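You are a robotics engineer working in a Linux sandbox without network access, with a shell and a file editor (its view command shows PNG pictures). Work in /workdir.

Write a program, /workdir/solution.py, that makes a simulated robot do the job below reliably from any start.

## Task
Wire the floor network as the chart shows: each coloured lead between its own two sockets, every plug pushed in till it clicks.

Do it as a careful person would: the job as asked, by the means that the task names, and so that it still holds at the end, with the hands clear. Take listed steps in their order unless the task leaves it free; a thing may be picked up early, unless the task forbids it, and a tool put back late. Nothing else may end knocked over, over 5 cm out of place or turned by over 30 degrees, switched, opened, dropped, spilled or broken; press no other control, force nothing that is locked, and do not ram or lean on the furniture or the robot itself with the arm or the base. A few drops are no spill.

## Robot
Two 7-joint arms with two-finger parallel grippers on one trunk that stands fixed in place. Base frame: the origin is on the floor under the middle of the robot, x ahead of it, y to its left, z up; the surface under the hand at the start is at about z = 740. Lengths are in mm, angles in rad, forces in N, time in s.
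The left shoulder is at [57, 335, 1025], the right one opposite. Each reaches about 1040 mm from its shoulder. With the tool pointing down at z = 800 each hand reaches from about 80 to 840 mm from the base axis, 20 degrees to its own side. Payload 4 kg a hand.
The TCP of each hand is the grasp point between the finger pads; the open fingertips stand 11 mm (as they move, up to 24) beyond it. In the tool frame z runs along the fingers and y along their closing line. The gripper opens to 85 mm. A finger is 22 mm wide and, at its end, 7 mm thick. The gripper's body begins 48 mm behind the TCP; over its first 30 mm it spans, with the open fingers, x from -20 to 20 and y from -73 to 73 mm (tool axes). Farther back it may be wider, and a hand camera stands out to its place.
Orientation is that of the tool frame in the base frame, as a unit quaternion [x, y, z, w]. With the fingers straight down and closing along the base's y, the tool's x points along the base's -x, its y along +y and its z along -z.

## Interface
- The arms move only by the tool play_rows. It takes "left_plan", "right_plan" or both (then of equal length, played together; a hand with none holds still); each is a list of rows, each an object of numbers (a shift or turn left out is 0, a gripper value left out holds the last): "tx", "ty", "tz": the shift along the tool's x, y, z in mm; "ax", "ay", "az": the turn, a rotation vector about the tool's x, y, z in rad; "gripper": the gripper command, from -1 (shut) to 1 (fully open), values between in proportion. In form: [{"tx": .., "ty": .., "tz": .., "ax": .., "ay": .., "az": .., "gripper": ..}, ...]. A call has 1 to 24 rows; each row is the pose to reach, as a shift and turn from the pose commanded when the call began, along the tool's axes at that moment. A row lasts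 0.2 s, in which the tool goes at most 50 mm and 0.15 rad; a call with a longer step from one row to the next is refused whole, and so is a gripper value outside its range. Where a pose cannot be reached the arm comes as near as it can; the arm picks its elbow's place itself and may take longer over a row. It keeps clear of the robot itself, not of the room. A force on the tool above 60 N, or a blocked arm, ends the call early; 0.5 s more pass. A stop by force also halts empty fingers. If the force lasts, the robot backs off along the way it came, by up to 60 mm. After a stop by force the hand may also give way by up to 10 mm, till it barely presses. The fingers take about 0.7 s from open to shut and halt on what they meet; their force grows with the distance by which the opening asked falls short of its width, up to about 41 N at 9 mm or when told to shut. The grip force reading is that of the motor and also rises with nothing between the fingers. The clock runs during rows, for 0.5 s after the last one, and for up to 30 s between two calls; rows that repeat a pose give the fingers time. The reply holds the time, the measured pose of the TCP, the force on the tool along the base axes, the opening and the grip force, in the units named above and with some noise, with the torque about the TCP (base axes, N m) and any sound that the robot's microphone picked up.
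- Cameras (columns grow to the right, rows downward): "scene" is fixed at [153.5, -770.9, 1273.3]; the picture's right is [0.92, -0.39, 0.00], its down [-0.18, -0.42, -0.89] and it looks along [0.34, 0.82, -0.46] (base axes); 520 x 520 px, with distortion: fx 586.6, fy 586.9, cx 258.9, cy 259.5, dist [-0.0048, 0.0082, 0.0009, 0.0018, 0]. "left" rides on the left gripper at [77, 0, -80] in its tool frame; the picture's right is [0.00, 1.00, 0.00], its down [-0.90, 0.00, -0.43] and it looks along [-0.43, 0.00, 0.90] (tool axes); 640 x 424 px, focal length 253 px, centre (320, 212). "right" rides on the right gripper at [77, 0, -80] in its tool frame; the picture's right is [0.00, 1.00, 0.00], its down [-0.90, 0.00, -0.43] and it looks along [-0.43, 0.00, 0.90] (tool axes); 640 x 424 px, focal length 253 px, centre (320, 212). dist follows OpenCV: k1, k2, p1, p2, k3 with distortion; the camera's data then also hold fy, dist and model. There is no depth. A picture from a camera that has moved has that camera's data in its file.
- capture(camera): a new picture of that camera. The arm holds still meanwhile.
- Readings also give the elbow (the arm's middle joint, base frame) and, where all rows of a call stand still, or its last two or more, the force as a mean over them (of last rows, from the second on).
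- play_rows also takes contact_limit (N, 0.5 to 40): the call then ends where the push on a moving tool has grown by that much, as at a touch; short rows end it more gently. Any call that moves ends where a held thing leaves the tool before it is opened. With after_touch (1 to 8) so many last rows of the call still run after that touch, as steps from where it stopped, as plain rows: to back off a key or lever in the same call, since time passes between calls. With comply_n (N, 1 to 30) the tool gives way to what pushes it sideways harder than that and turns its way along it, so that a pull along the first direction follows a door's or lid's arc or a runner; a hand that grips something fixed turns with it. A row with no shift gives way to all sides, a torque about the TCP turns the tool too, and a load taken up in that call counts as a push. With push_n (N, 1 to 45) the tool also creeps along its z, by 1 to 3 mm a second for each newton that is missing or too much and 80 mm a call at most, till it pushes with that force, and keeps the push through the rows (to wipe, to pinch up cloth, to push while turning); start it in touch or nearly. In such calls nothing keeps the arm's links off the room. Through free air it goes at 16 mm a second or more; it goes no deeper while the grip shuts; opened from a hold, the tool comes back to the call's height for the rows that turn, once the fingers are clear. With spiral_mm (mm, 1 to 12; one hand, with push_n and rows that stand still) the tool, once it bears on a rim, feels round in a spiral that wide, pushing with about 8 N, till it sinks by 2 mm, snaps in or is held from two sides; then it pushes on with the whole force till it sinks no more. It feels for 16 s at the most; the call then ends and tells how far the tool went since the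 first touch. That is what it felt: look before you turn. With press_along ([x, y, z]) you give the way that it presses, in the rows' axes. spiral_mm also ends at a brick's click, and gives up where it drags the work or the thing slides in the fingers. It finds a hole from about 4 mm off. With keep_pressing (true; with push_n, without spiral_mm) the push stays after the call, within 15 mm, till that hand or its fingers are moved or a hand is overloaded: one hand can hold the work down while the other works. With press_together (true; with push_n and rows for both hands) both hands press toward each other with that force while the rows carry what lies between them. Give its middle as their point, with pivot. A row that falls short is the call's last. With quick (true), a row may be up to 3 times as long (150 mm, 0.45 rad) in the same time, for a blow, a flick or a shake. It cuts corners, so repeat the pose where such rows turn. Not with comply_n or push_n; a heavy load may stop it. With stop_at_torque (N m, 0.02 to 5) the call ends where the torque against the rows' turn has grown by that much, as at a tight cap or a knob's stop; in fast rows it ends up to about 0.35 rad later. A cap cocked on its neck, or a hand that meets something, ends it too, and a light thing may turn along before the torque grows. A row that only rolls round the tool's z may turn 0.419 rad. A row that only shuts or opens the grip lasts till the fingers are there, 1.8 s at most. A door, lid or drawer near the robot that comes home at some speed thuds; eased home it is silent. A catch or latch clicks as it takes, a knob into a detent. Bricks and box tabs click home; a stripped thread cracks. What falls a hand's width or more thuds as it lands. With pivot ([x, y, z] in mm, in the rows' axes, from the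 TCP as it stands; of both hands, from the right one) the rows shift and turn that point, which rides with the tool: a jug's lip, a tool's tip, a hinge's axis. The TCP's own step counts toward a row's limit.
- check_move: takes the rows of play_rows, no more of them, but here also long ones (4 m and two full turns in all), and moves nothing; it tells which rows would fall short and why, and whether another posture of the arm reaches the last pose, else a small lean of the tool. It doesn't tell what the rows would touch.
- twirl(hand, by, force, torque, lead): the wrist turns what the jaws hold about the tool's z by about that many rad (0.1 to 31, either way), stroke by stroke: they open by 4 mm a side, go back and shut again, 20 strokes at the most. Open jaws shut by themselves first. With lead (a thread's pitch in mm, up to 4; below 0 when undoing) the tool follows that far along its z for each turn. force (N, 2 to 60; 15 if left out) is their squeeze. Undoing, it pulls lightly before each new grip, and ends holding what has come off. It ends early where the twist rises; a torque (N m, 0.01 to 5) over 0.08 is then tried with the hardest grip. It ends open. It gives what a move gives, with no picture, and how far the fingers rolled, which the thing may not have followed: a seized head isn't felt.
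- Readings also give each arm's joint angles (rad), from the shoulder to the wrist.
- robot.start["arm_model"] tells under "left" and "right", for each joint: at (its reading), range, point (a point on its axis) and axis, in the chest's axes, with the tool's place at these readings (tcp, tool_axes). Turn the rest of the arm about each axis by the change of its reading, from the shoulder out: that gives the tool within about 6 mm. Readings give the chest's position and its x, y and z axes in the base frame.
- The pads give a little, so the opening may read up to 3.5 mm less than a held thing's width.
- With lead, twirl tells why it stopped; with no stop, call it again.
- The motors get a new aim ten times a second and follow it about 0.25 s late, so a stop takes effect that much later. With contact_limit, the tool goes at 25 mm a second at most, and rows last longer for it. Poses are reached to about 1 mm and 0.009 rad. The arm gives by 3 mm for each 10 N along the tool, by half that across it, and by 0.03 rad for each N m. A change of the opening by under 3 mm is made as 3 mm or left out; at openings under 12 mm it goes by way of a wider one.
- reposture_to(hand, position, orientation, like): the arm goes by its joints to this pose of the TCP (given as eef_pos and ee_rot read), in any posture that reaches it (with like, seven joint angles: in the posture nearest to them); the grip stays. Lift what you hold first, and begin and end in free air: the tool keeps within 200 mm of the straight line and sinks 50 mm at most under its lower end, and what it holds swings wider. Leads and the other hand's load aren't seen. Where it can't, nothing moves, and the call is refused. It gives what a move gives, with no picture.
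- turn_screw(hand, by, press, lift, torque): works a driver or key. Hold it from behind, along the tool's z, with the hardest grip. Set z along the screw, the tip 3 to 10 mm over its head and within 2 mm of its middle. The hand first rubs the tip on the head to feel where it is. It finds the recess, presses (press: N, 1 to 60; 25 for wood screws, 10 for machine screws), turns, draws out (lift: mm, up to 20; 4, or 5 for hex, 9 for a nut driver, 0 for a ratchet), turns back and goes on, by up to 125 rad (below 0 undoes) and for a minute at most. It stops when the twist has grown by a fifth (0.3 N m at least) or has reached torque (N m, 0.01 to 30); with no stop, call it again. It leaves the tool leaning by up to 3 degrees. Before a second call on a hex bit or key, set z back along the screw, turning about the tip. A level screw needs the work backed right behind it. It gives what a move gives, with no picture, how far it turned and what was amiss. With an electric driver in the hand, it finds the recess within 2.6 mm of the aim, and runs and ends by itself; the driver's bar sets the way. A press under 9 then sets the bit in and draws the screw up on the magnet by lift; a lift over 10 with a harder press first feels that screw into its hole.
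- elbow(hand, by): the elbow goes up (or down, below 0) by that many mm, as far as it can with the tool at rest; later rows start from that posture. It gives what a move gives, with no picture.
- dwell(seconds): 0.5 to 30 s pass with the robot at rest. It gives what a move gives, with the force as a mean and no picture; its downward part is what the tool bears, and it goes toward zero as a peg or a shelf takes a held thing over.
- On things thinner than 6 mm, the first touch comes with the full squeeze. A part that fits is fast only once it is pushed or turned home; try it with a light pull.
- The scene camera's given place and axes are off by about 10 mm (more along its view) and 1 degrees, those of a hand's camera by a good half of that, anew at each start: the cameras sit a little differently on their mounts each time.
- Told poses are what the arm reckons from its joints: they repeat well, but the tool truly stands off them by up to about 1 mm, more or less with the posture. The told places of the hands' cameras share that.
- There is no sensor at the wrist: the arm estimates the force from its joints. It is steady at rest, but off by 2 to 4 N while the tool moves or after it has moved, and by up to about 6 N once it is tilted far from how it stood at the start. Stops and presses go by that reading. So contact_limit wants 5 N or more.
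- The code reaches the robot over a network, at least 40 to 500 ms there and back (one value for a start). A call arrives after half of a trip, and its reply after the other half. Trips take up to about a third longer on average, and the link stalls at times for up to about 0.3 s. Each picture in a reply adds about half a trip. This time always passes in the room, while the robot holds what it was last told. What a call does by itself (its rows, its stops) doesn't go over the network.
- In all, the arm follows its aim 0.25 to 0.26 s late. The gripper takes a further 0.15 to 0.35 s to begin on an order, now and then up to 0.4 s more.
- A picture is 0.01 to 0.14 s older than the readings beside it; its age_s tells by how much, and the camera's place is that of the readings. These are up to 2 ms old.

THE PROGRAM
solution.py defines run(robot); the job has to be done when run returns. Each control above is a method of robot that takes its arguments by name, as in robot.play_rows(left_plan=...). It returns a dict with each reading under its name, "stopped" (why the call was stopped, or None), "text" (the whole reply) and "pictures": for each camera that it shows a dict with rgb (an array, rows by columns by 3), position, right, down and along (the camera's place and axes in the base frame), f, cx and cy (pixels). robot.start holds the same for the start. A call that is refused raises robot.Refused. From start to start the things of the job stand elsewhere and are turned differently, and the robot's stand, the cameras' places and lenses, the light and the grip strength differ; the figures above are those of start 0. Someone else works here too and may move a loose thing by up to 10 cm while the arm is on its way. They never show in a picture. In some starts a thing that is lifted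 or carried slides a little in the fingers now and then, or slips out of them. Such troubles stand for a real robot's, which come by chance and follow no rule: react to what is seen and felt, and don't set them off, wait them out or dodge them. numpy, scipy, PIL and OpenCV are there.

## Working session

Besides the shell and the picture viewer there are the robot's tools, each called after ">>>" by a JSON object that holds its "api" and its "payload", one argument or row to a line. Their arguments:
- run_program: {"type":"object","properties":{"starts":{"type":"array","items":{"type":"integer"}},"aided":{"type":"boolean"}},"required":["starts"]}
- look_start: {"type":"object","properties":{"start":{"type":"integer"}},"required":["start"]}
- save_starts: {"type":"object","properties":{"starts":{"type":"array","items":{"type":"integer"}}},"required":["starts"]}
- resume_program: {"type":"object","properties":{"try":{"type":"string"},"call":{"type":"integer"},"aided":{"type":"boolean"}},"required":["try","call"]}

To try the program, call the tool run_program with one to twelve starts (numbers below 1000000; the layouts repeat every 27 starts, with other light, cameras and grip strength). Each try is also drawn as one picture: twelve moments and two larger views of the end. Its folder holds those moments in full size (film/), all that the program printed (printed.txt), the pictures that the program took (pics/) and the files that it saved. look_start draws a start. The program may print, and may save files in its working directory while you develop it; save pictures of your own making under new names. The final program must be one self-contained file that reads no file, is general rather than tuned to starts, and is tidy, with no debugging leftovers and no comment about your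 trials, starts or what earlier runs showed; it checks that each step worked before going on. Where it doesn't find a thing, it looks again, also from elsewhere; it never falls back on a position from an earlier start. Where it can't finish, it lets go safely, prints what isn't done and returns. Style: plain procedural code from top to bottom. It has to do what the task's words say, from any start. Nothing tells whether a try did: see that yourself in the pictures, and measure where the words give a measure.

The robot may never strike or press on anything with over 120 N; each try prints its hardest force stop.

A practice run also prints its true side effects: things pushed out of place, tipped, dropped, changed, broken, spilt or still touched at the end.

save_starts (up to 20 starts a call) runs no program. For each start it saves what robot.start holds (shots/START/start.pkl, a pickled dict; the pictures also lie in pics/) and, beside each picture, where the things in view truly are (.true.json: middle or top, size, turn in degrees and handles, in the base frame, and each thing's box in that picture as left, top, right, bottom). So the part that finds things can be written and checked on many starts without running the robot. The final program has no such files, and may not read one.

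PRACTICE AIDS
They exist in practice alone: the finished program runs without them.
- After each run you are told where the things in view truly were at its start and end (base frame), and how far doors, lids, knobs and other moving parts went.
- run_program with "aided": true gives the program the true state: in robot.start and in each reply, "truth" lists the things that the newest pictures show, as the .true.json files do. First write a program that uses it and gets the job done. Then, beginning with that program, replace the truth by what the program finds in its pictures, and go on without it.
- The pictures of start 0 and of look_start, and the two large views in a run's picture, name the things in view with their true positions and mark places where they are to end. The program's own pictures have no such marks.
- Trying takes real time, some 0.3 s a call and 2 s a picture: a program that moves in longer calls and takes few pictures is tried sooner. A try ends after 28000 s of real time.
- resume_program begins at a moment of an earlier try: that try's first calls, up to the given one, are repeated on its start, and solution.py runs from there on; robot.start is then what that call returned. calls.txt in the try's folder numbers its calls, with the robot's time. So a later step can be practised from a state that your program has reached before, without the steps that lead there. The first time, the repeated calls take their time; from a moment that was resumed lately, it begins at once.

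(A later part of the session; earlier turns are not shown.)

```bash
cd /workdir && cat src/b_vision.py src/c_plugs.py
```

```text
# ---------------------------------------------------------------- cameras

def make_view(picture, mount):
    """A picture with its camera's pose, corrected by the mount's shift and turn."""
    u, _, vt = np.linalg.svd(np.c_[picture['right'], picture['down'], picture['along']])
    axes = u @ vt
    return dict(rgb=picture['rgb'], f=picture['f'], c=np.array([picture['cx'], picture['cy']]) - 0.5,
                p=np.asarray(picture['position'], float) + axes @ mount[:3],
                R=axes @ Rot.from_rotvec(mount[3:]).as_matrix())


def project(view, points):
    q = (points - view['p']) @ view['R']
    return q[..., :2] / np.maximum(q[..., 2:], 1.0) * view['f'] + view['c']


def on_plane(view, pixels, z):
    rays = np.concatenate([(pixels - view['c']) / view['f'], np.ones(pixels.shape[:-1] + (1,))], -1) @ view['R'].T
    return view['p'] + rays * ((z - view['p'][2]) / rays[..., 2:])


def free_pixels(view):
    """255 where the camera's own black gripper is not in the way."""
    if 'free' not in view:
        light = cv2.GaussianBlur(view['rgb'].max(-1), (0, 0), 1.0)
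        dark = cv2.morphologyEx((light < 0.45 * np.median(light)).astype(np.uint8), cv2.MORPH_OPEN, np.ones((3, 3)))
        labels = cv2.connectedComponents(dark)[1]
        own = np.isin(labels, np.setdiff1d(labels[-3:], [0]))
        own[:235] = False
        view['free'] = np.where(cv2.dilate(own.astype(np.uint8), np.ones((13, 13))) > 0, 0, 255).astype(np.uint8)
    return view['free']


def resample(view, origin, row_step, column_step, shape, image=None):
    """A flat map whose [i, j] shows the point origin + i row_step + j column_step, and where that was seen."""
    lens = np.array([[view['f'], 0, view['c'][0]], [0, view['f'], view['c'][1]], [0, 0, 1]])
    warp = lens @ view['R'].T @ np.c_[column_step, row_step, np.asarray(origin) - view['p']]
    flags = cv2.INTER_LINEAR | cv2.WARP_INVERSE_MAP
    flat = cv2.warpPerspective(view['rgb'] if image is None else image, warp, shape[::-1], flags=flags)
    seen = cv2.warpPerspective(free_pixels(view), warp, shape[::-1], flags=flags) == 255
    ahead = np.add.outer(warp[2, 1] * np.arange(shape[0]), warp[2, 0] * np.arange(shape[1])) + warp[2, 2] > 0
    return flat, seen & ahead


def best_match(score, least):
    """How far the peak of a square score map lies from its middle, or None if it is weak or on the rim."""
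    i, j = np.unravel_index(score.argmax(), score.shape)
    reach = len(score) // 2
    if score[i, j] < least or max(abs(i - reach), abs(j - reach)) == reach:
        return None
    before, after = score[[i - 1, i], [j, j - 1]], score[[i + 1, i], [j, j + 1]]
    return [i - reach, j - reach] + 0.5 * (before - after) / (before + after - 2 * score[i, j] - 1e-9)


def table_grain(view, origin, half):
    """The fine pattern of the table top at 1 mm a pixel, and where a patch of it is free of other things."""
    flat, seen = resample(view, origin, [1, 0, 0], [0, 1, 0], (620, 700))
    logs = np.log(flat.astype(np.float32) + 8)
    grey = logs.mean(-1)
    tint = cv2.GaussianBlur(logs - grey[..., None], (0, 0), 1.5)
    plain = np.abs(tint - np.median(tint[seen], 0)).max(-1) < 0.15
    grain = cv2.GaussianBlur(grey, (0, 0), 0.8) - cv2.GaussianBlur(grey, (0, 0), 5)
    good = (seen & plain & (np.abs(grain) < 0.4)).astype(np.uint8)
    return grain, cv2.erode(good, np.ones((2 * half + 1, 2 * half + 1))) > 0


def calibrate(pictures, middle):
    """The camera's mount and the table's height with which the table's pattern agrees between the pictures.

    Also gives the misfit that remains, in mm.
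    """
    guess, half = np.r_[np.zeros(6), 740.0], 12
    for search in (24, 5, 3):
        views = [make_view(picture, guess[:6]) for picture in pictures]
        origin = np.array([middle[0] - 310, middle[1] - 350, guess[6]])
        maps = [table_grain(view, origin, half) for view in views]
        pairs, wide = [], half + search
        for i, j in itertools.combinations(range(len(views)), 2):
            found = []
            for a, b in np.argwhere((maps[i][1] & maps[j][1])[40:-40:18, 40:-40:18]) * 18 + 40:
                patch = maps[i][0][a - half:a + half + 1, b - half:b + half + 1]
                region = maps[j][0][a - wide:a + wide + 1, b - wide:b + wide + 1]
                shift = best_match(cv2.matchTemplate(region, patch, cv2.TM_CCOEFF_NORMED), 0.65)
                if shift is not None:
                    found.append([[a, b, 0], [a + shift[0], b + shift[1], 0]])
            if found:
                found = np.array(found) + origin
                pairs.append((i, j, project(views[i], found[:, 0]), project(views[j], found[:, 1])))
        if len(pairs) < len(views):
            return guess[:6], guess[6], np.inf

        def misfit(x):
            trial = [make_view(picture, x[:6]) for picture in pictures]
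            return np.concatenate([(on_plane(trial[i], a, x[6]) - on_plane(trial[j], b, x[6]))[:, :2].ravel()
                                   for i, j, a, b in pairs])

        fit = least_squares(misfit, guess, loss='cauchy', f_scale=2.0 if search > 10 else 0.5, x_scale='jac')
        guess = fit.x
    return guess[:6], guess[6], np.median(np.abs(fit.fun))


# ---------------------------------------------------------------- the socket row

def rough_board(views, top):
    """The place and heading at which a comb of dark socket mouths fits the pictures best."""
    cell, size = 2.0, 800
    origin = np.array([600 - size * cell / 2, -size * cell / 2, top + SOCKET_HEIGHT])
    total, count = np.zeros((2, size, size), np.float32)
    for view in views:
        light = np.log(cv2.GaussianBlur(view['rgb'].max(-1).astype(np.float32), (0, 0), 0.7) + 8)
        pits = np.minimum(cv2.morphologyEx(light, cv2.MORPH_BLACKHAT, np.ones((1, 25))), 0.8)
        flat, seen = resample(view, origin, [cell, 0, 0], [0, cell, 0], (size, size), pits)
        total += flat * seen
        count += seen
    dark = total / (count + 0.5)
    gap = np.abs(np.add.outer(np.arange(-294, 300, cell), list(SOCKETS.values())))
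    comb = np.tile((2.0 * (gap < 8) - (gap < 16)).sum(1), (4, 1)).astype(np.float32)
    best, board = -np.inf, None
    for degrees in np.arange(-35, 35, 0.5):
        turn = cv2.getRotationMatrix2D((size / 2, size / 2), degrees, 1)
        turned = cv2.warpAffine(dark, turn, (size, size), flags=cv2.INTER_LINEAR | cv2.WARP_INVERSE_MAP)
        _, score, _, (j, i) = cv2.minMaxLoc(cv2.matchTemplate(turned, comb, cv2.TM_CCORR))
        if score > best:
            column, row = turn @ [j + 294 / cell, i + 1.5, 1]
            best, board = score, np.r_[origin + [row * cell, column * cell, 0], np.radians(degrees)]
    return board


def socket_pixel(view, board, along, search):
    """Where the dark mouth of an empty socket shows in the view, or None."""
    cell, centre, right = 0.5, socket_place(board, along), heading(board[3] - np.pi / 2)
    ray = centre - view['p']
    if ray @ heading(board[3]) < 0.4 * np.linalg.norm(ray):
        return None
    i, j = np.mgrid[-14:15, -20:21] * cell
    mouth = cv2.GaussianBlur(((np.abs(i) < 4.8) & (np.abs(j) < 6.6)).astype(np.float32), (0, 0), 1.5)
    reach = int(search / cell)
    corner = centre + cell * ((14 + reach) * UP - (20 + reach) * right)
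    patch, seen = resample(view, corner, -cell * UP, cell * right, (29 + 2 * reach, 41 + 2 * reach))
    if not seen.all():
        return None
    shift = best_match(cv2.matchTemplate(-patch.max(-1).astype(np.float32), mouth, cv2.TM_CCOEFF_NORMED), 0.7)
    return None if shift is None else project(view, centre + cell * (shift[1] * right - shift[0] * UP))


def fine_board(views, board, sway):
    """The board fitted to the single socket mouths, and how many were seen. It may differ by about sway."""
    start = board
    for search in (6.0, 3.0):
        sights = [(view, along, socket_pixel(view, board, along, search))
                  for view in views for along in SOCKETS.values()]
        sights = [sight for sight in sights if sight[2] is not None]

        def misfit(trial):
            errors = [project(view, socket_place(trial, along)) - pixel for view, along, pixel in sights]
            return np.concatenate(errors + [0.5 * (trial - start) / sway * [1, 1, 1, 300]])

        board = least_squares(misfit, board, loss='soft_l1', f_scale=0.5, x_scale=[1, 1, 1, 0.003]).x
    return board, len(sights)


# ---------------------------------------------------------------- colours

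# Each lead's tint against the table top, as log(red / green) and log(blue / green).
TINTS = {'red': (1.0, 0.08), 'green': (-0.51, -0.36), 'blue': (-0.29, 0.68), 'yellow': (0.26, -0.98)}


def corners(low, high):
    return np.array(list(itertools.product(*zip(low, high))), float)


def backdrop(view, board):
    """Where the picture shows the table top, where the plank, and where anything but the gripper and the chart."""
    rows, columns = view['rgb'].shape[:2]
    pixels = np.stack(np.meshgrid(np.arange(columns), np.arange(rows)), -1)
    eye = on_board(board, view['p'])
    rays = np.dstack([(pixels - view['c']) / view['f'], np.ones((rows, columns))]) @ view['R'].T
    rays = (on_board(board, view['p'] + rays) - eye).astype(np.float32) + 1e-9

    def distance_to(low, high):
        a, b = (low - eye).astype(np.float32) / rays, (high - eye).astype(np.float32) / rays
        enter, leave = np.minimum(a, b).max(-1), np.maximum(a, b).min(-1)
        return np.where((enter <= leave) & (leave > 0), enter, np.inf)

    table, boxes, plank, behind = (distance_to(*block) for block in (TABLE, BOXES, PLANK, BEHIND))
    free = free_pixels(view) > 0
    return (free & (table < np.minimum(boxes, plank)), free & (plank < np.minimum(table, boxes)),
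            free & (np.min([table, boxes, plank], 0) <= behind))


def colour_map(tint, colour, least):
    """From 0 to 1, how surely each tint is this colour, given the least share of its full strength that counts."""
    pure = np.float32(TINTS[colour])
    share = tint @ pure / (pure @ pure)
    agrees = share * np.linalg.norm(pure) / (np.linalg.norm(tint, axis=-1) + 1e-6)
    return np.clip((share - least) / 0.45, 0, 1) * np.clip((agrees - 0.72 - 0.4 * least) / 0.08, 0, 1)


def add_colours(view, board):
    """Give the view a map from 0 to 1 for each lead's colour, and where it is valid. Pale noses count as white."""
    table, plank, open_view = backdrop(view, board)
    rgb = view['rgb']
    usual = np.median(rgb[table] if table.sum() > 500 else rgb.reshape(-1, 3), 0).astype(np.float32)
    logs = np.log(cv2.GaussianBlur(rgb.astype(np.float32), (0, 0), 0.6) + 6)
    against = logs - np.log(usual + 6)
    tint = view['tint'] = against[..., [0, 2]] - against[..., 1:2]
    strength = np.linalg.norm(tint, axis=-1)
    least = np.where(table, 0.2, 0.4).astype(np.float32)
    for colour in TINTS:
        view[colour] = colour_map(tint, colour, least)
    bare = (table & (strength < 0.3)).astype(np.float32)[..., None]
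    nearby = cv2.blur(rgb * bare + 1e-3 * usual, (31, 31)) / (cv2.blur(bare, (31, 31))[..., None] + 1e-3)
    ground = cv2.medianBlur(np.where(bare > 0, rgb, nearby).astype(np.uint8), 61).astype(np.float32)
    level, ground = logs @ np.float32([1, -1, 1]), np.log(ground + 6) @ np.float32([1, -1, 1])
    pale = (level - ground) / np.clip(2 * (np.log(261) - ground), 0.45, 1)  # glare leaves less room for contrast
    view['white'] = np.clip((pale - 0.15) / 0.25, 0, 1) * np.clip((0.45 - strength) / 0.1, 0, 1)
    view['valid'] = {**{colour: open_view for colour in TINTS}, 'white': table | plank}
    return view


# ---------------------------------------------------------------- plugs

def ring(x, radius):
    turn = np.arange(8) * np.pi / 4
    return np.c_[np.full(8, x), radius * np.cos(turn), radius * np.sin(turn)]


BOOT = np.vstack([corners(-half, half) for half in np.array([12.2, 6.2, 5.7]) + 0.8 * np.eye(3)])
BOOT_TOP = corners((-12.3, -6.4, 6.0), (12.6, 6.4, 6.1))
NOSE = corners((13, -5.8, -4), (NOSE_TIP, 5.8, 4))
NOSE_TOP = corners((13, -5.4, 3.9), (22, 5.4, 4))
CONE = np.vstack([ring(-13, 4.6), ring(-23, 3.3)])
CABLE = np.vstack([ring(-23, 3.3), ring(-45, 9)])
SURROUND = np.vstack([corners((-17, -11, -9), (NOSE_TIP + 4, 11, 9)), ring(-26, 7)])


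def seated_plug(board, name):
    return dict(at=board_place(board, SOCKETS[name], 16, SOCKET_HEIGHT), yaw=board[3], tilt=0.0, roll=0.0)


def lying_flat(board, plug):
    return {**plug, 'at': np.r_[plug['at'][:2], table_height(board) + AXIS_HEIGHT], 'tilt': 0.0, 'roll': 0.0}


def plug_axes(plug):
    return Rot.from_euler('ZYX', [plug['yaw'], -plug['tilt'], plug['roll']]).as_matrix()


def silhouette(view, points, pixels, blur):
    """How far each pixel is covered by the convex body with these corners, from 0 to 1."""
    shown = project(view, points)
    hull = shown[cv2.convexHull(shown.astype(np.float32), returnPoints=False)[:, 0]]
    edges = np.roll(hull, -1, 0) - hull
    inward = edges[:, ::-1] * [-1, 1] / (np.linalg.norm(edges, axis=1, keepdims=True) + 1e-9)
    depth = (pixels @ inward.T - (hull * inward).sum(1)).min(1)
    return 0.5 + 0.5 * np.tanh(depth / blur)


def plug_pixels(view, plug, margin):
    """The pixels round a plug that no other lead, box or finger hides."""
    mask = np.zeros(view['white'].shape, np.uint8)
    shown = project(view, plug['at'] + margin * SURROUND @ plug_axes(plug).T)
    cv2.fillConvexPoly(mask, cv2.convexHull(np.clip(shown, -2000, 2000).round().astype(np.int32)), 1)
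    others = sum(view[colour] for colour in TINTS if colour != plug['colour']) > 0.3
    hidden = cv2.dilate(others.astype(np.uint8), np.ones((3, 3))) > 0
    return np.argwhere((mask > 0) & view['valid'][plug['colour']] & ~hidden)[:, ::-1]


def fit_plug(views, board, plug, firmness=1.0):
    """Move the plug's model until its outline fits the colour maps of all views. Adds how well it fits.

    The firmness says how much the plug is held level and at its given height.
    """
    def posed(x):
        return {**plug, 'at': x[:3], 'yaw': x[3], 'tilt': x[4], 'roll': x[5]}

    def compare(x, shots, blur):
        """For each pixel: how much colour it must show, how much it may show, and how much it does."""
        axes, bounds = plug_axes(posed(x)), []
        for view, pixels, own, pale in shots:
            def cover(*parts):
                return np.max([silhouette(view, x[:3] + part @ axes.T, pixels, blur) for part in parts], 0)

            if plug['colour'] == 'white':
                bounds.append((cover(BOOT_TOP, NOSE_TOP), cover(BOOT, NOSE, CONE, CABLE), own))
            else:
                body = cover(BOOT, CONE)
                bounds.append((body, np.maximum(body, cover(CABLE)), own))
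                bounds.append(0.4 * np.array([cover(NOSE_TOP) * (1 - body), cover(NOSE), pale]))
        return np.concatenate(bounds, axis=1)

    def misfit(x, shots, blur):
        must, may, seen = compare(x, shots, blur)
        return np.r_[np.clip(seen, must, may) - seen, firmness * np.array([(x[2] - height) / 4, x[4] / 0.12, x[5] / 0.2])]

    x, height = np.r_[plug['at'], plug['yaw'], plug['tilt'], plug['roll']], plug['at'][2]
    low, high = x + np.multiply.outer([-1, 1], [15, 15, 12, 0.6, 0.8, 0.8])
    low[2] = min(table_height(board) + AXIS_HEIGHT - 2, height - 1)
    for blur, margin in ((3.0, 1.35), (1.0, 1.0)):
        shots = []
        for view in views:
            pixels = plug_pixels(view, posed(x), margin)
            maps = [cv2.GaussianBlur(view[name], (0, 0), 0.7 * blur) for name in (plug['colour'], 'white')]
            shots.append((view, pixels, *(image[pixels[:, 1], pixels[:, 0]] for image in maps)))
        x = least_squares(misfit, x, args=(shots, blur), bounds=(low, high), x_scale=[1, 1, 1, 0.05, 0.05, 0.1],
                          max_nfev=15, ftol=1e-3).x
    must, may, seen = compare(x, shots, 1.0)
    return {**posed(x), 'fit': 1 - (np.abs(np.clip(seen, must, may) - seen).sum() + 5) / (must.sum() + 5)}


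def settle_plug(views, board, plug):
    """The plug fitted to the views, and as lying flat on the table if they allow that."""
    free = fit_plug(views, board, plug)
    if free['at'][2] > table_height(board) + AXIS_HEIGHT + 6:
        return free
    flat = fit_plug(views, board, lying_flat(board, free), 100.0)
    flat['dbg'] = (round(float(free['fit']), 2), round(float(flat['fit']), 2), round(free['at'][2] - flat['at'][2], 1), round(free['tilt'], 2), round(free['roll'], 2))  #DEV
    return flat if flat['fit'] > free['fit'] - 0.06 else free


def gold_shown(views, plug):
    """How much more golden the end of the nose's upper face is than its root."""
    axes = plug_axes(plug)
    strip = np.array([[(x, y, 4.0) for y in (-2.5, 0, 2.5)] for x in (18, 19, 23, 24, 25, 26)])
    total, weight = 0.0, 0.05
    for view in views:
        sight = view['p'] - plug['at']
        facing = max(0.0, axes[:, 2] @ sight / np.linalg.norm(sight) - 0.15)
        columns, rows = np.moveaxis(project(view, plug['at'] + strip @ axes.T), -1, 0)
        gold = map_coordinates(view['tint'] @ [1, -1], [rows, columns], order=1).mean(1)
        total += facing * (gold[2:].max() - gold[:2].mean())
        weight += facing
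    return total / weight


# ---------------------------------------------------------------- a map of the leads

CELL = 1.5
LEVELS = np.arange(3.0, 90, 4.5)


def hull(views, board, corner, colour, veiled):
    """Where all views agree on a colour, by level, distance before the row and place along it.

    A view has no say where one of the veiled colours is in its way.
    """
    steps, shape = (-CELL * heading(board[3]), CELL * heading(board[3] - np.pi / 2)), (290, 440)
    images = [np.dstack([view[colour], view[colour] + sum(view[other] for other in veiled), view['valid'][colour]])
              for view in views]
    layers = []
    for level in LEVELS:
        flats = [resample(view, board_place(board, *corner, level), *steps, shape, image.astype(np.float32))[0]
                 for view, image in zip(views, images)]
        shown, possible, seen = np.moveaxis(flats, -1, 0)
        seen = seen > 0.99
        layers.append(np.minimum(np.where(seen, possible, 1).min(0), (shown * seen).max(0)) * (seen.sum(0) >= 2))
    return np.array(layers)


def thickness(layers):
    """The share of a disc as wide as a plug that is filled, round each cell."""
    disc = cv2.getStructuringElement(cv2.MORPH_ELLIPSE, (9, 9)).astype(np.float32)
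    return np.array([cv2.filter2D(layer, -1, disc / disc.sum()) for layer in layers])


def map_leads(views, board, middle, colour, fixed):
    """Maps of one lead without its seated plug, and of what the others put in a finger's way: lying flat, or higher."""
    for view, name in itertools.product(views, fixed):
        columns, rows = plug_pixels(view, {**seated_plug(board, name), 'colour': colour}, 1.0).T
        view['valid'][colour] = view['valid'][colour].copy()
        view['valid'][colour][rows, columns] = False
    corner = np.array([middle - 330.0, -90.0])
    others = 0
    for other in {'white', *TINTS} - {colour}:
        others = np.maximum(others, hull(views, board, corner, other, []))
    plugs = cv2.dilate((thickness(others[1:3]).max(0) > 0.75).astype(np.float32), np.ones((7, 7)))
    return dict(views=views, board=board, corner=corner, colour=colour, fixed=fixed,
                own=hull(views, board, corner, colour, [other for other in TINTS if other != colour]),
                flat=others[0], high=np.maximum(plugs, np.clip(2 * others[LEVELS > 22].max(0) - 1, 0, 1)))


def read_map(scan, flat, points):
    """The values of a flat map below these points."""
    columns, rows = np.moveaxis((on_board(scan['board'], points)[..., :2] - scan['corner']) / CELL, -1, 0)
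    return map_coordinates(flat, [rows, columns], order=1)


def trace_cable(scan, at, yaw):
    """Points 5 mm apart on the curve that best follows the cable back from a plug, and its colour at each."""
    flat = cv2.GaussianBlur(scan['own'][LEVELS < on_board(scan['board'], at)[2] + 12].max(0), (0, 0), 1.0)
    paths, yaws, scores = (at - 20 * heading(yaw))[None, None], np.array([yaw]), np.zeros(1)
    turns = np.linspace(-0.24, 0.24, 7)
    for _ in range(28):
        yaws = np.add.outer(yaws, turns).ravel()
        paths = np.repeat(paths, len(turns), 0)
        ends = paths[:, -1] - 5 * np.c_[np.cos(yaws), np.sin(yaws), 0 * yaws]
        scores = np.add.outer(scores, -3 * turns ** 2).ravel() + read_map(scan, flat, ends)
        best = np.argsort(-scores)[:60]
        paths, yaws, scores = np.concatenate([paths, ends[:, None]], 1)[best], yaws[best], scores[best]
    return paths[0], read_map(scan, flat, paths[0])


def has_cable(scan, at, yaw):
    """From 0 to 1, how surely a cable leaves a plug with this heading at its back."""
    return min(1.0, trace_cable(scan, at, yaw)[1][2:11].mean() / 0.5)


def blob_axis(scan, flat, at):
    """The direction in which a plug's blob is longest; which end is its nose remains open."""
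    yaws = np.radians(np.arange(0, 180, 5))
    ways = np.c_[np.cos(yaws), np.sin(yaws), 0 * yaws]
    length = read_map(scan, flat, at + np.multiply.outer(np.r_[-22:-7, 8:23], ways)).mean(0)
    return yaws[(length - 0.5 * np.roll(length, len(yaws) // 2)).argmax()]


def find_plugs(scan):
    """The loose plugs of the scan's lead, the likeliest first."""
    board, colour = scan['board'], scan['colour']
    thick = thickness(scan['own']) - np.float32(0.001 * LEVELS[:, None, None])
    rows, columns = np.indices(thick.shape[1:])
    plugs = []
    for _ in range(12):
        level, row, column = np.unravel_index(thick.argmax(), thick.shape)
        peak = thick[level, row, column]
        if peak < (0.72 if any(plug['score'] > 0.8 for plug in plugs) else 0.5):
            break
        near = np.hypot(rows - row, columns - column) < 20 / CELL
        centre = np.average(np.argwhere(near), 0, np.maximum(thick[level][near] - 0.8 * peak, 0))
        thick[:, near] = 0
        along, before = scan['corner'] + CELL * centre[::-1]
        at = board_place(board, along, before, max(AXIS_HEIGHT, LEVELS[level] - (6 if colour == 'white' else 2)))
        for yaw in blob_axis(scan, scan['own'][level], at) + np.array([0, np.pi]):
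            if has_cable(scan, at, yaw) > 0.4:
                guess = at - 4 * heading(yaw) * (colour == 'white')
                plug = settle_plug(scan['views'], board, dict(colour=colour, at=guess, yaw=yaw, tilt=0.0, roll=0.0))
                plugs.append({**plug, 'score': plug['fit'] * has_cable(scan, plug['at'], plug['yaw'])})
    plugs.sort(key=lambda plug: -plug['score'])
    return [plug for i, plug in enumerate(plugs)
            if plug['score'] > 0.5 and all(np.linalg.norm(plug['at'] - other['at']) > 25 for other in plugs[:i])]


def patch(at, yaw, lengthwise, crosswise):
    """The points of a level grid round a place."""
    return at + np.array([x * heading(yaw) + y * heading(yaw + np.pi / 2) for x in lengthwise for y in crosswise])


def crowding(scan, kind, at, yaw):
    """How many square mm of the fingers' room on both sides of a plug the other leads take up."""
    room = patch(at, yaw, np.arange(-22, 15, 2), np.r_[-20:-7:2, 8:21:2])
    return 4 * read_map(scan, scan[kind], room).sum()


def lead_at_socket(views, board, colour, name):
    """From 0 to 1, how well the views show a lead coming out of a socket."""
    shown = []
    for before in (38, 44, 50, 56):
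        places = np.array([board_place(board, SOCKETS[name] + beside, before, height)
                           for beside in np.arange(-8, 9, 2) for height in np.arange(34, 47, 2)])
        agreed = np.ones(len(places))
        for view in views:
            image = np.where(view['valid'][colour], view[colour], 1.0)
            agreed = np.minimum(agreed, map_coordinates(image, project(view, places).T[::-1], order=1, cval=1.0))
        shown.append(agreed.max())
    return np.mean(shown)
```

```bash
cd /workdir && cat src/c_zchart.py dev/t_gold.py dev/t_hand4.py dev/lg.sh; ls runs | tail -30
```

```text
# ---------------------------------------------------------------- the chart

# OpenCV's font serves for letters, but its digits differ too much from printed ones.
DIGITS = [row.split() for row in """
    ...##...  ..####..  ..####..  ....###.  .######.  ..####..
    .####...  .######.  .######.  ....###.  .######.  .######.
    ##.##...  ##....##  ##....##  ...####.  .##.....  .##...##
    ...##...  ......##  ......##  ..##.##.  .##.....  ##......
    ...##...  ......##  .....###  ..#..##.  ##......  ##......
    ...##...  .....###  ...####.  .##..##.  #######.  #######.
    ...##...  ....###.  ...####.  .#...##.  ###..###  ###..###
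    ...##...  ...###..  .....###  ##...##.  ......##  ##....##
    ...##...  ..###...  ......##  ########  ......##  ##....##
    ...##...  .##.....  ##....##  ########  ##....##  ###...##
    ########  ########  ########  .....##.  ########  .######.
    ########  ########  ..####..  .....##.  ..####..  ..####..""".strip().splitlines()]


def label_ends(sheet, colour):
    """The left and right end of a lead's coloured label on the chart, in pixels; or None."""
    logs = np.log(cv2.GaussianBlur(sheet.astype(np.float32), (0, 0), 0.6) + 6)
    against = logs - np.median(logs[80:260, 220:420], (0, 1))
    shown = colour_map(against[..., [0, 2]] - against[..., 1:2], colour, 0.3) > 0.5
    whole = cv2.morphologyEx(cv2.medianBlur(shown.astype(np.uint8), 5), cv2.MORPH_CLOSE, np.ones((1, 81)))
    for outline in cv2.findContours(whole, cv2.RETR_EXTERNAL, cv2.CHAIN_APPROX_SIMPLE)[0]:
        box = cv2.minAreaRect(outline)
        width, length = sorted(box[1])
        if 100 < length < 170 and 15 < width < 36 and cv2.contourArea(cv2.convexHull(outline)) > 0.8 * width * length:
            return np.array(sorted(cv2.boxPoints(box).tolist())).reshape(2, 2, 2).mean(1)
    return None


def cut_out(ink):
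    """The lettering alone, stretched to a fixed size with a blank rim, and where it began and ended."""
    x, y, width, height = cv2.boundingRect((ink > 0.5 * ink.max()).astype(np.uint8))
    line = cv2.resize(ink[y:y + max(height, 1), x:x + max(width, 1)], (200, 36), interpolation=cv2.INTER_AREA)
    return cv2.GaussianBlur(np.pad(line, ((4, 4), (20, 20))), (0, 0), 1.2), x, x + width


def glyph(letter):
    if letter in '123456':
        dots = np.float32([[dot == '#' for dot in row[int(letter) - 1]] for row in DIGITS])
        return np.pad(cv2.resize(dots, (50, 74)), ((0, 0), (5, 5)))
    canvas = np.zeros((74, cv2.getTextSize(letter, cv2.FONT_HERSHEY_SIMPLEX, 3, 1)[0][0]), np.float32)
    return cv2.putText(canvas, letter, (0, 68), cv2.FONT_HERSHEY_SIMPLEX, 3, 1, 10)


def likeness(ink, name):
    """How well a line of lettering matches a name, letter by letter. The last letter tells most."""
    glyphs = [glyph(letter) for letter in name]
    (drawn, first, last), line = cut_out(np.hstack(glyphs)), cut_out(ink)[0]
    edges = 20 + 200 * (np.cumsum([0] + [shape.shape[1] for shape in glyphs]) - first) // (last - first)
    scores = [cv2.matchTemplate(line[:, a - 8:b + 8], drawn[2:-2, a:b], cv2.TM_CCOEFF_NORMED).max()
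              for letter, a, b in zip(name, edges, edges[1:]) if letter != ' ']
    return (np.mean(scores) + scores[-1]) / 2


def read_row(sheet, warp, row):
    """The two sockets named on either side of a row's label, and how well the worse one matched."""
    names, scores = [], []
    for left, right in ((-192, -70), (70, 173)):
        cell = warp @ [[0.5, 0, left], [0, 0.5, 32 * row - 14], [0, 0, 1]]
        size = (2 * (right - left), 56)
        grey = cv2.warpPerspective(sheet, cell, size, flags=cv2.INTER_CUBIC | cv2.WARP_INVERSE_MAP).mean(-1)
        ink = np.float32(1 - (grey + 1) / cv2.morphologyEx(grey + 1, cv2.MORPH_CLOSE, np.ones((25, 25))))
        score, name = max((likeness(ink, name), name) for name in SOCKETS)
        MARGINS.append((name, *[(round(float(s), 2), n) for s, n in sorted((likeness(ink, name), name) for name in SOCKETS)[-2:]], ink))  #DEV
        names.append(name)
        scores.append(score)
    return min(scores), sorted(names, key=SOCKETS.get)


def read_chart(view, board):
    """Each lead's two sockets, the left one first, from a view of the chart that leans behind the boxes; or None."""
    down, right = -0.48 * heading(board[3]) - 0.88 * UP, heading(board[3] - np.pi / 2)
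    sheet = resample(view, board_place(board, -490, -305, 290), down, right, (340, 640))[0]
    ends = [label_ends(sheet, colour) for colour in TINTS]
    if any(end is None for end in ends):
        return None
    heights = np.mean(ends, 1)[:, 1]
    rows = np.round((heights - heights.min()) / max(np.median(np.diff(np.sort(heights))), 20)).astype(int)
    spare = set(range(rows.max() - 4, 5)) - set(rows)
    warp = cv2.findHomography(np.float32([(x, 32 * row) for row in rows for x in (-64, 64)]), np.vstack(ends))[0]
    if warp is None or not spare:
        return None
    lines = {colour: read_row(sheet, warp, row) for colour, row in zip(TINTS, rows)}
    lines['white'] = max(read_row(sheet, warp, row) for row in spare)
    named = {name for score, names in lines.values() for name in names if score > 0.55}
    return {colour: names for colour, (_, names) in lines.items()} if len(named) == 2 * len(lines) else None
MARGINS = []  #DEV
exec(open('/workdir/dev/lib.py').read())
ims=[]
for run_ in sorted(os.path.basename(d) for d in glob.glob('runs/029*')):
    last=None
    for k in load_run(run_):
        h=k['hand']; r=k['reading']
        if k['tag'][0]=='nose' and 11<r[h+'_width']<12.5 and r['time_s']!=last:
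            last=r['time_s']; p=np.array(r[h+'_eef_pos']); R=Rot.from_quat(r[h+'_ee_rot']).as_matrix()
            face=resample(view_of(k), p+R@[4,-4,FINGER_TIP-15], 0.25*R[:,2], 0.25*R[:,1], (48,32))[0]
            L=np.log(face.astype(float)+6)
            fine=L.mean(-1)-cv2.blur(L.mean(-1),(7,1))
            gold=(L[...,0]-L[...,2]).mean(1).astype(np.float32)
            top=cv2.morphologyEx(gold[None],cv2.MORPH_TOPHAT,np.ones((1,21)),borderType=cv2.BORDER_REPLICATE).max()
            im=cv2.resize(face,None,fx=4,fy=4); ims.append(label(label(im,'%.3f'%np.median(np.abs(fine),1).max()),'%.2f'%top,(4,30)))
save('a',grid(ims,13))
exec(open('/workdir/dev/lib.py').read())
import collections, warnings; warnings.simplefilter('ignore')
st = pickle.load(open('shots/4/start.pkl','rb'))
arms={h: arm_geometry(st,h) for h in SIDE}
def room(hand, poses, s, f): return joint_room(arms[hand], joint_angles(arms[hand], in_steps(poses,80.,0.3), s, f))
for z in (880,960):
  print('z',z,'holder right; columns y = -300..300')
  for x in (420,480,540,600,660):
    row=[]
    for y in range(-300,301,100):
        best=(-9,)
        for yaw,tilt in itertools.product((0.2,0.45,0.7,0.95,1.2),(0.2,0.4,0.6,0.8,1.0,1.2)):
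            F=tool_rot(yaw+np.pi, np.pi/2-tilt); Ra=F@Rot.from_rotvec([0,0,np.pi/2]).as_matrix(); tip=np.array([x,y,z],float)
            hr=joint_room(arms['left'],joint_angles(arms['left'],[(tip-b*F[:,2],Ra) for b in (13,60)],0.5,False))
            if hr<best[0]: continue
            Rh=tool_rot(yaw,0.25+tilt); ph=tip-Rh@[-25,0,22]
            sock=(np.array([600.,y,840]),tool_rot(0,0.25))
            best=max(best,(min(hr,*[room('right',[sock,(ph,Rh)],0.5,f) for f in (0,1)]),yaw,tilt))
        row.append('%5.2f(%.2f %.1f)'%best)
    print(x,*row)
#!/bin/bash
# log lines of a run within a time range
awk -v a=$2 -v b=$3 '{t=substr($1,2,length($1)-2)+0; if(t>=a&&t<=b) print}' /workdir/runs/$1/${4:-log}.txt | grep -v "posture off" | cut -c1-${5:-200}
023_start55
023_start61
023_start70
024_start110
024_start112
024_start118
024_start120
024_start121
024_start122
024_start124
024_start125
024_start126
024_start127
024_start129
024_start133
025_start112
025_start121
025_start133
025_start139
025_start160
025_start52
026_start112
027_start112
028_start112
029_start141
029_start143
029_start145
029_start148
029_start154
029_start160
```

```bash
cd /workdir && for d in runs/01[5-9]_* runs/02[0-5]_*; do awk -v d=$(basename $d) '/===/{c=$3" "$4} /grasped w/{ if ($4<14.3) print d, $1, c, "w", $4} /NOT HOME/{print d, $1, c, "NOTHOME"}' $d/log.txt; done | awk '{printf "%s | ", $0} END{print ""}' | fold -w 220; ls -d runs/01[5-9]_* runs/02[0-5]_* | wc -l
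```

```text
017_start15 [447] blue -1 w 13.7 | 017_start15 [487] blue -1 NOTHOME | 017_start15 [536] blue -1 w 13.7 | 017_start15 [588] blue -1 NOTHOME | 017_start15 [647] blue -1 w 13.7 | 017_start15 [698] blue -1 NOTHOME | 017_sta
rt15 [738] blue -1 w 13.7 | 017_start15 [789] blue -1 NOTHOME | 017_start15 [1052] blue -1 w 13.7 | 017_start15 [1102] blue -1 NOTHOME | 017_start15 [1139] blue -1 w 13.7 | 017_start15 [1189] blue -1 NOTHOME | 017_start1
5 [1224] blue -1 w 13.7 | 017_start15 [1274] blue -1 NOTHOME | 017_start15 [1308] blue -1 w 14.0 | 017_start15 [1358] blue -1 NOTHOME | 017_start15 [1412] blue -1 w 13.7 | 017_start15 [1462] blue -1 NOTHOME | 017_start15
 [1497] blue -1 w 13.7 | 017_start15 [1547] blue -1 NOTHOME | 017_start15 [1584] blue -1 w 13.7 | 017_start15 [1630] blue -1 NOTHOME | 017_start15 [1665] blue -1 w 14.0 | 017_start15 [1716] blue -1 NOTHOME | 018_start15 
[412] blue -1 w 13.7 | 018_start15 [458] blue -1 NOTHOME | 018_start15 [505] blue -1 w 13.7 | 018_start15 [557] blue -1 NOTHOME | 018_start20 [335] green -1 NOTHOME | 018_start21 [296] green -1 NOTHOME | 018_start21 [417
] white -1 NOTHOME | 018_start24 [520] yellow -1 NOTHOME | 020_start15 [492] blue -1 w 14.0 | 020_start22 [498] blue -1 w 13.6 | 021_start30 [526] green -1 NOTHOME | 022_start33 [61] white 1 NOTHOME | 022_start52 [465] y
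ellow -1 w 13.7 | 022_start52 [516] yellow -1 w 13.7 | 022_start52 [562] yellow -1 w 13.7 | 024_start112 [664] yellow -1 w 13.7 | 024_start112 [715] yellow -1 w 13.7 | 024_start112 [765] yellow -1 w 13.7 | 024_start112 [
816] yellow -1 w 13.7 | 024_start112 [866] yellow -1 w 13.7 | 024_start112 [918] yellow -1 w 13.7 | 024_start112 [970] yellow -1 w 13.7 | 024_start112 [1024] yellow -1 w 13.7 | 024_start112 [1077] yellow -1 w 13.7 | 024_
start112 [1126] yellow -1 w 13.7 | 024_start121 [589] blue -1 NOTHOME | 024_start121 [655] blue -1 w 13.5 | 024_start121 [714] blue -1 w 13.5 | 024_start126 [356] white -1 NOTHOME | 024_start133 [500] yellow -1 w 13.7 | 
024_start133 [555] yellow -1 w 13.7 | 024_start133 [603] yellow -1 w 13.7 | 024_start133 [651] yellow -1 w 13.7 | 025_start112 [505] blue -1 NOTHOME | 025_start112 [584] yellow -1 w 13.7 | 025_start112 [639] yellow -1 w 
13.7 | 025_start112 [676] yellow -1 w 13.7 | 025_start112 [742] yellow -1 w 13.7 | 025_start112 [789] yellow -1 w 13.7 | 025_start112 [824] yellow -1 w 13.7 | 025_start112 [888] yellow -1 w 13.7 | 025_start112 [935] yell
ow -1 w 13.7 | 025_start112 [968] yellow -1 w 13.7 | 025_start112 [1034] yellow -1 w 13.7 | 025_start112 [1084] yellow -1 w 13.7 | 025_start112 [1119] yellow -1 w 13.7 | 025_start112 [1183] yellow -1 w 13.7 | 025_start11
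2 [1235] yellow -1 w 13.7 | 025_start112 [1272] yellow -1 w 13.7 | 025_start112 [1389] yellow 1 w 13.7 | 025_start112 [1500] yellow 1 NOTHOME | 025_start112 [1562] yellow 1 w 13.7 | 025_start112 [1613] yellow 1 w 13.7 | 
025_start112 [1664] yellow 1 w 13.7 | 025_start112 [1718] yellow 1 w 13.7 | 025_start112 [1769] yellow 1 w 13.7 | 025_start112 [1806] yellow 1 w 13.7 | 025_start112 [1860] yellow 1 w 13.7 | 025_start112 [1911] yellow 1 w
 13.7 | 025_start112 [1938] yellow 1 w 13.7 | 025_start112 [1994] yellow 1 w 13.7 | 025_start112 [2047] yellow 1 w 13.7 | 025_start112 [2104] yellow 1 w 13.7 | 025_start112 [2161] yellow -1 w 13.7 | 025_start133 [504] ye
llow -1 w 13.7 | 025_start133 [539] yellow -1 w 13.7 | 025_start133 [598] yellow -1 w 13.7 | 025_start133 [646] yellow -1 w 13.7 | 025_start133 [670] yellow -1 w 13.7 | 025_start133 [728] yellow -1 w 13.7 | 025_start139 
[509] yellow -1 w 13.7 | 025_start160 [381] white -1 NOTHOME | 025_start52 [130] blue 1 NOTHOME | 025_start52 [512] yellow -1 w 13.7 | 
66
```

```bash
cd /workdir && for d in runs/01[5-9]_* runs/02[0-5]_*; do s=${d##*start}; echo $((s%27)) $(grep -h "] board" $d/log.txt | head -1 | cut -d' ' -f3-6); done | sort -n | awk '!s[$1]++' | tr '\n' ';'; cat dev/lib.py
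```

```text
0 [589.201, 131.945, 780.635, 0.076];1 [720.262, 185.708, 782.651, 0.116];2;3 [601.005, 20.433, 781.201, -0.139];4 [677.346, 58.824, 781.143, 0.146];5 [576.39, 74.764, 781.114, 0.114];6 [624.198, 59.917, 781.726, -0.036];7 [603.268, 219.563, 781.541, 0.211];8 [584.138, 150.769, 781.32, 0.161];9 [672.072, 228.739, 779.805, 0.24];10 [587.508, 150.508, 781.571, 0.148];11 [661.105, 60.262, 781.528, 0.052];12 [654.901, -203.293, 781.898, -0.204];13 [656.931, -44.021, 781.676, -0.244];14 [607.473, -119.277, 781.311, -0.146];15 [633.884, 133.372, 781.719, 0.062];16 [558.299, -126.996, 781.278, -0.13];17 [676.002, 168.306, 781.836, 0.25];18 [596.714, 200.45, 780.804, 0.196];19 [703.825, 252.611, 781.214, 0.17];20 [631.595, 64.536, 782.263, -0.037];21 [672.793, 153.229, 781.232, 0.111];22 [617.527, -16.051, 781.08, -0.066];23 [656.474, 51.844, 782.117, 0.037];24 [558.536, 187.876, 781.137, 0.257];25 [573.45, 73.972, 782.334, 0.216];26 [664.6, 191.006, 781.634, 0.139];import pickle, glob, os, sys, time
import numpy as np
np.set_printoptions(precision=2, suppress=True, linewidth=190)
for part in sorted(os.path.basename(f)[:-3] for f in glob.glob('/workdir/src/[a-y]_*.py')):
    if os.path.exists(f'/workdir/src/{part}.py'):
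        exec(compile(open(f'/workdir/src/{part}.py').read(), part, 'exec'))
def note(*a): pass
def load_run(name):
    d = pickle.load(open(f'/workdir/runs/{name}/kept.pkl','rb'))
    fs = [f for f in sorted(glob.glob(f'/workdir/runs/{name}/pics/*.png'), key=lambda f:int(os.path.basename(f).split('_')[0])) if not os.path.basename(f).startswith('000_')]
    for k, f in zip(d['kept'], fs): k['file'] = f; k['mount'] = d['mount'].get(k['hand']); k['top'] = d['top']
    assert len(fs) == len(d['kept']), (len(fs), len(d['kept']))
    return d['kept']
def view_of(k):
    return make_view({**k['pic'], 'rgb': cv2.imread(k['file'])[..., ::-1].copy()}, k['mount'])
def topdown(view, board, h=0.0, u0=-700, u1=750, d0=-120, d1=380, res=1.0):
    right, out = heading(board[3]-np.pi/2), -heading(board[3])
    return resample(view, board[:3] + (h-42)*UP + u0*right + d0*out, res*out, res*right, (int((d1-d0)/res), int((u1-u0)/res)))
def save(name, rgb): cv2.imwrite(f'/workdir/view/{name}.png', np.ascontiguousarray(rgb[..., ::-1]))
def grid(ims, n):
    ims = list(ims)
    while len(ims) % n: ims.append(ims[0]*0)
    return np.vstack([np.hstack(ims[i:i+n]) for i in range(0, len(ims), n)])
def label(im, t, pos=(4,14), col=(255,255,0), s=0.5):
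    im = np.ascontiguousarray(im); cv2.putText(im, str(t), pos, 0, s, col, 1, cv2.LINE_AA); return im
```

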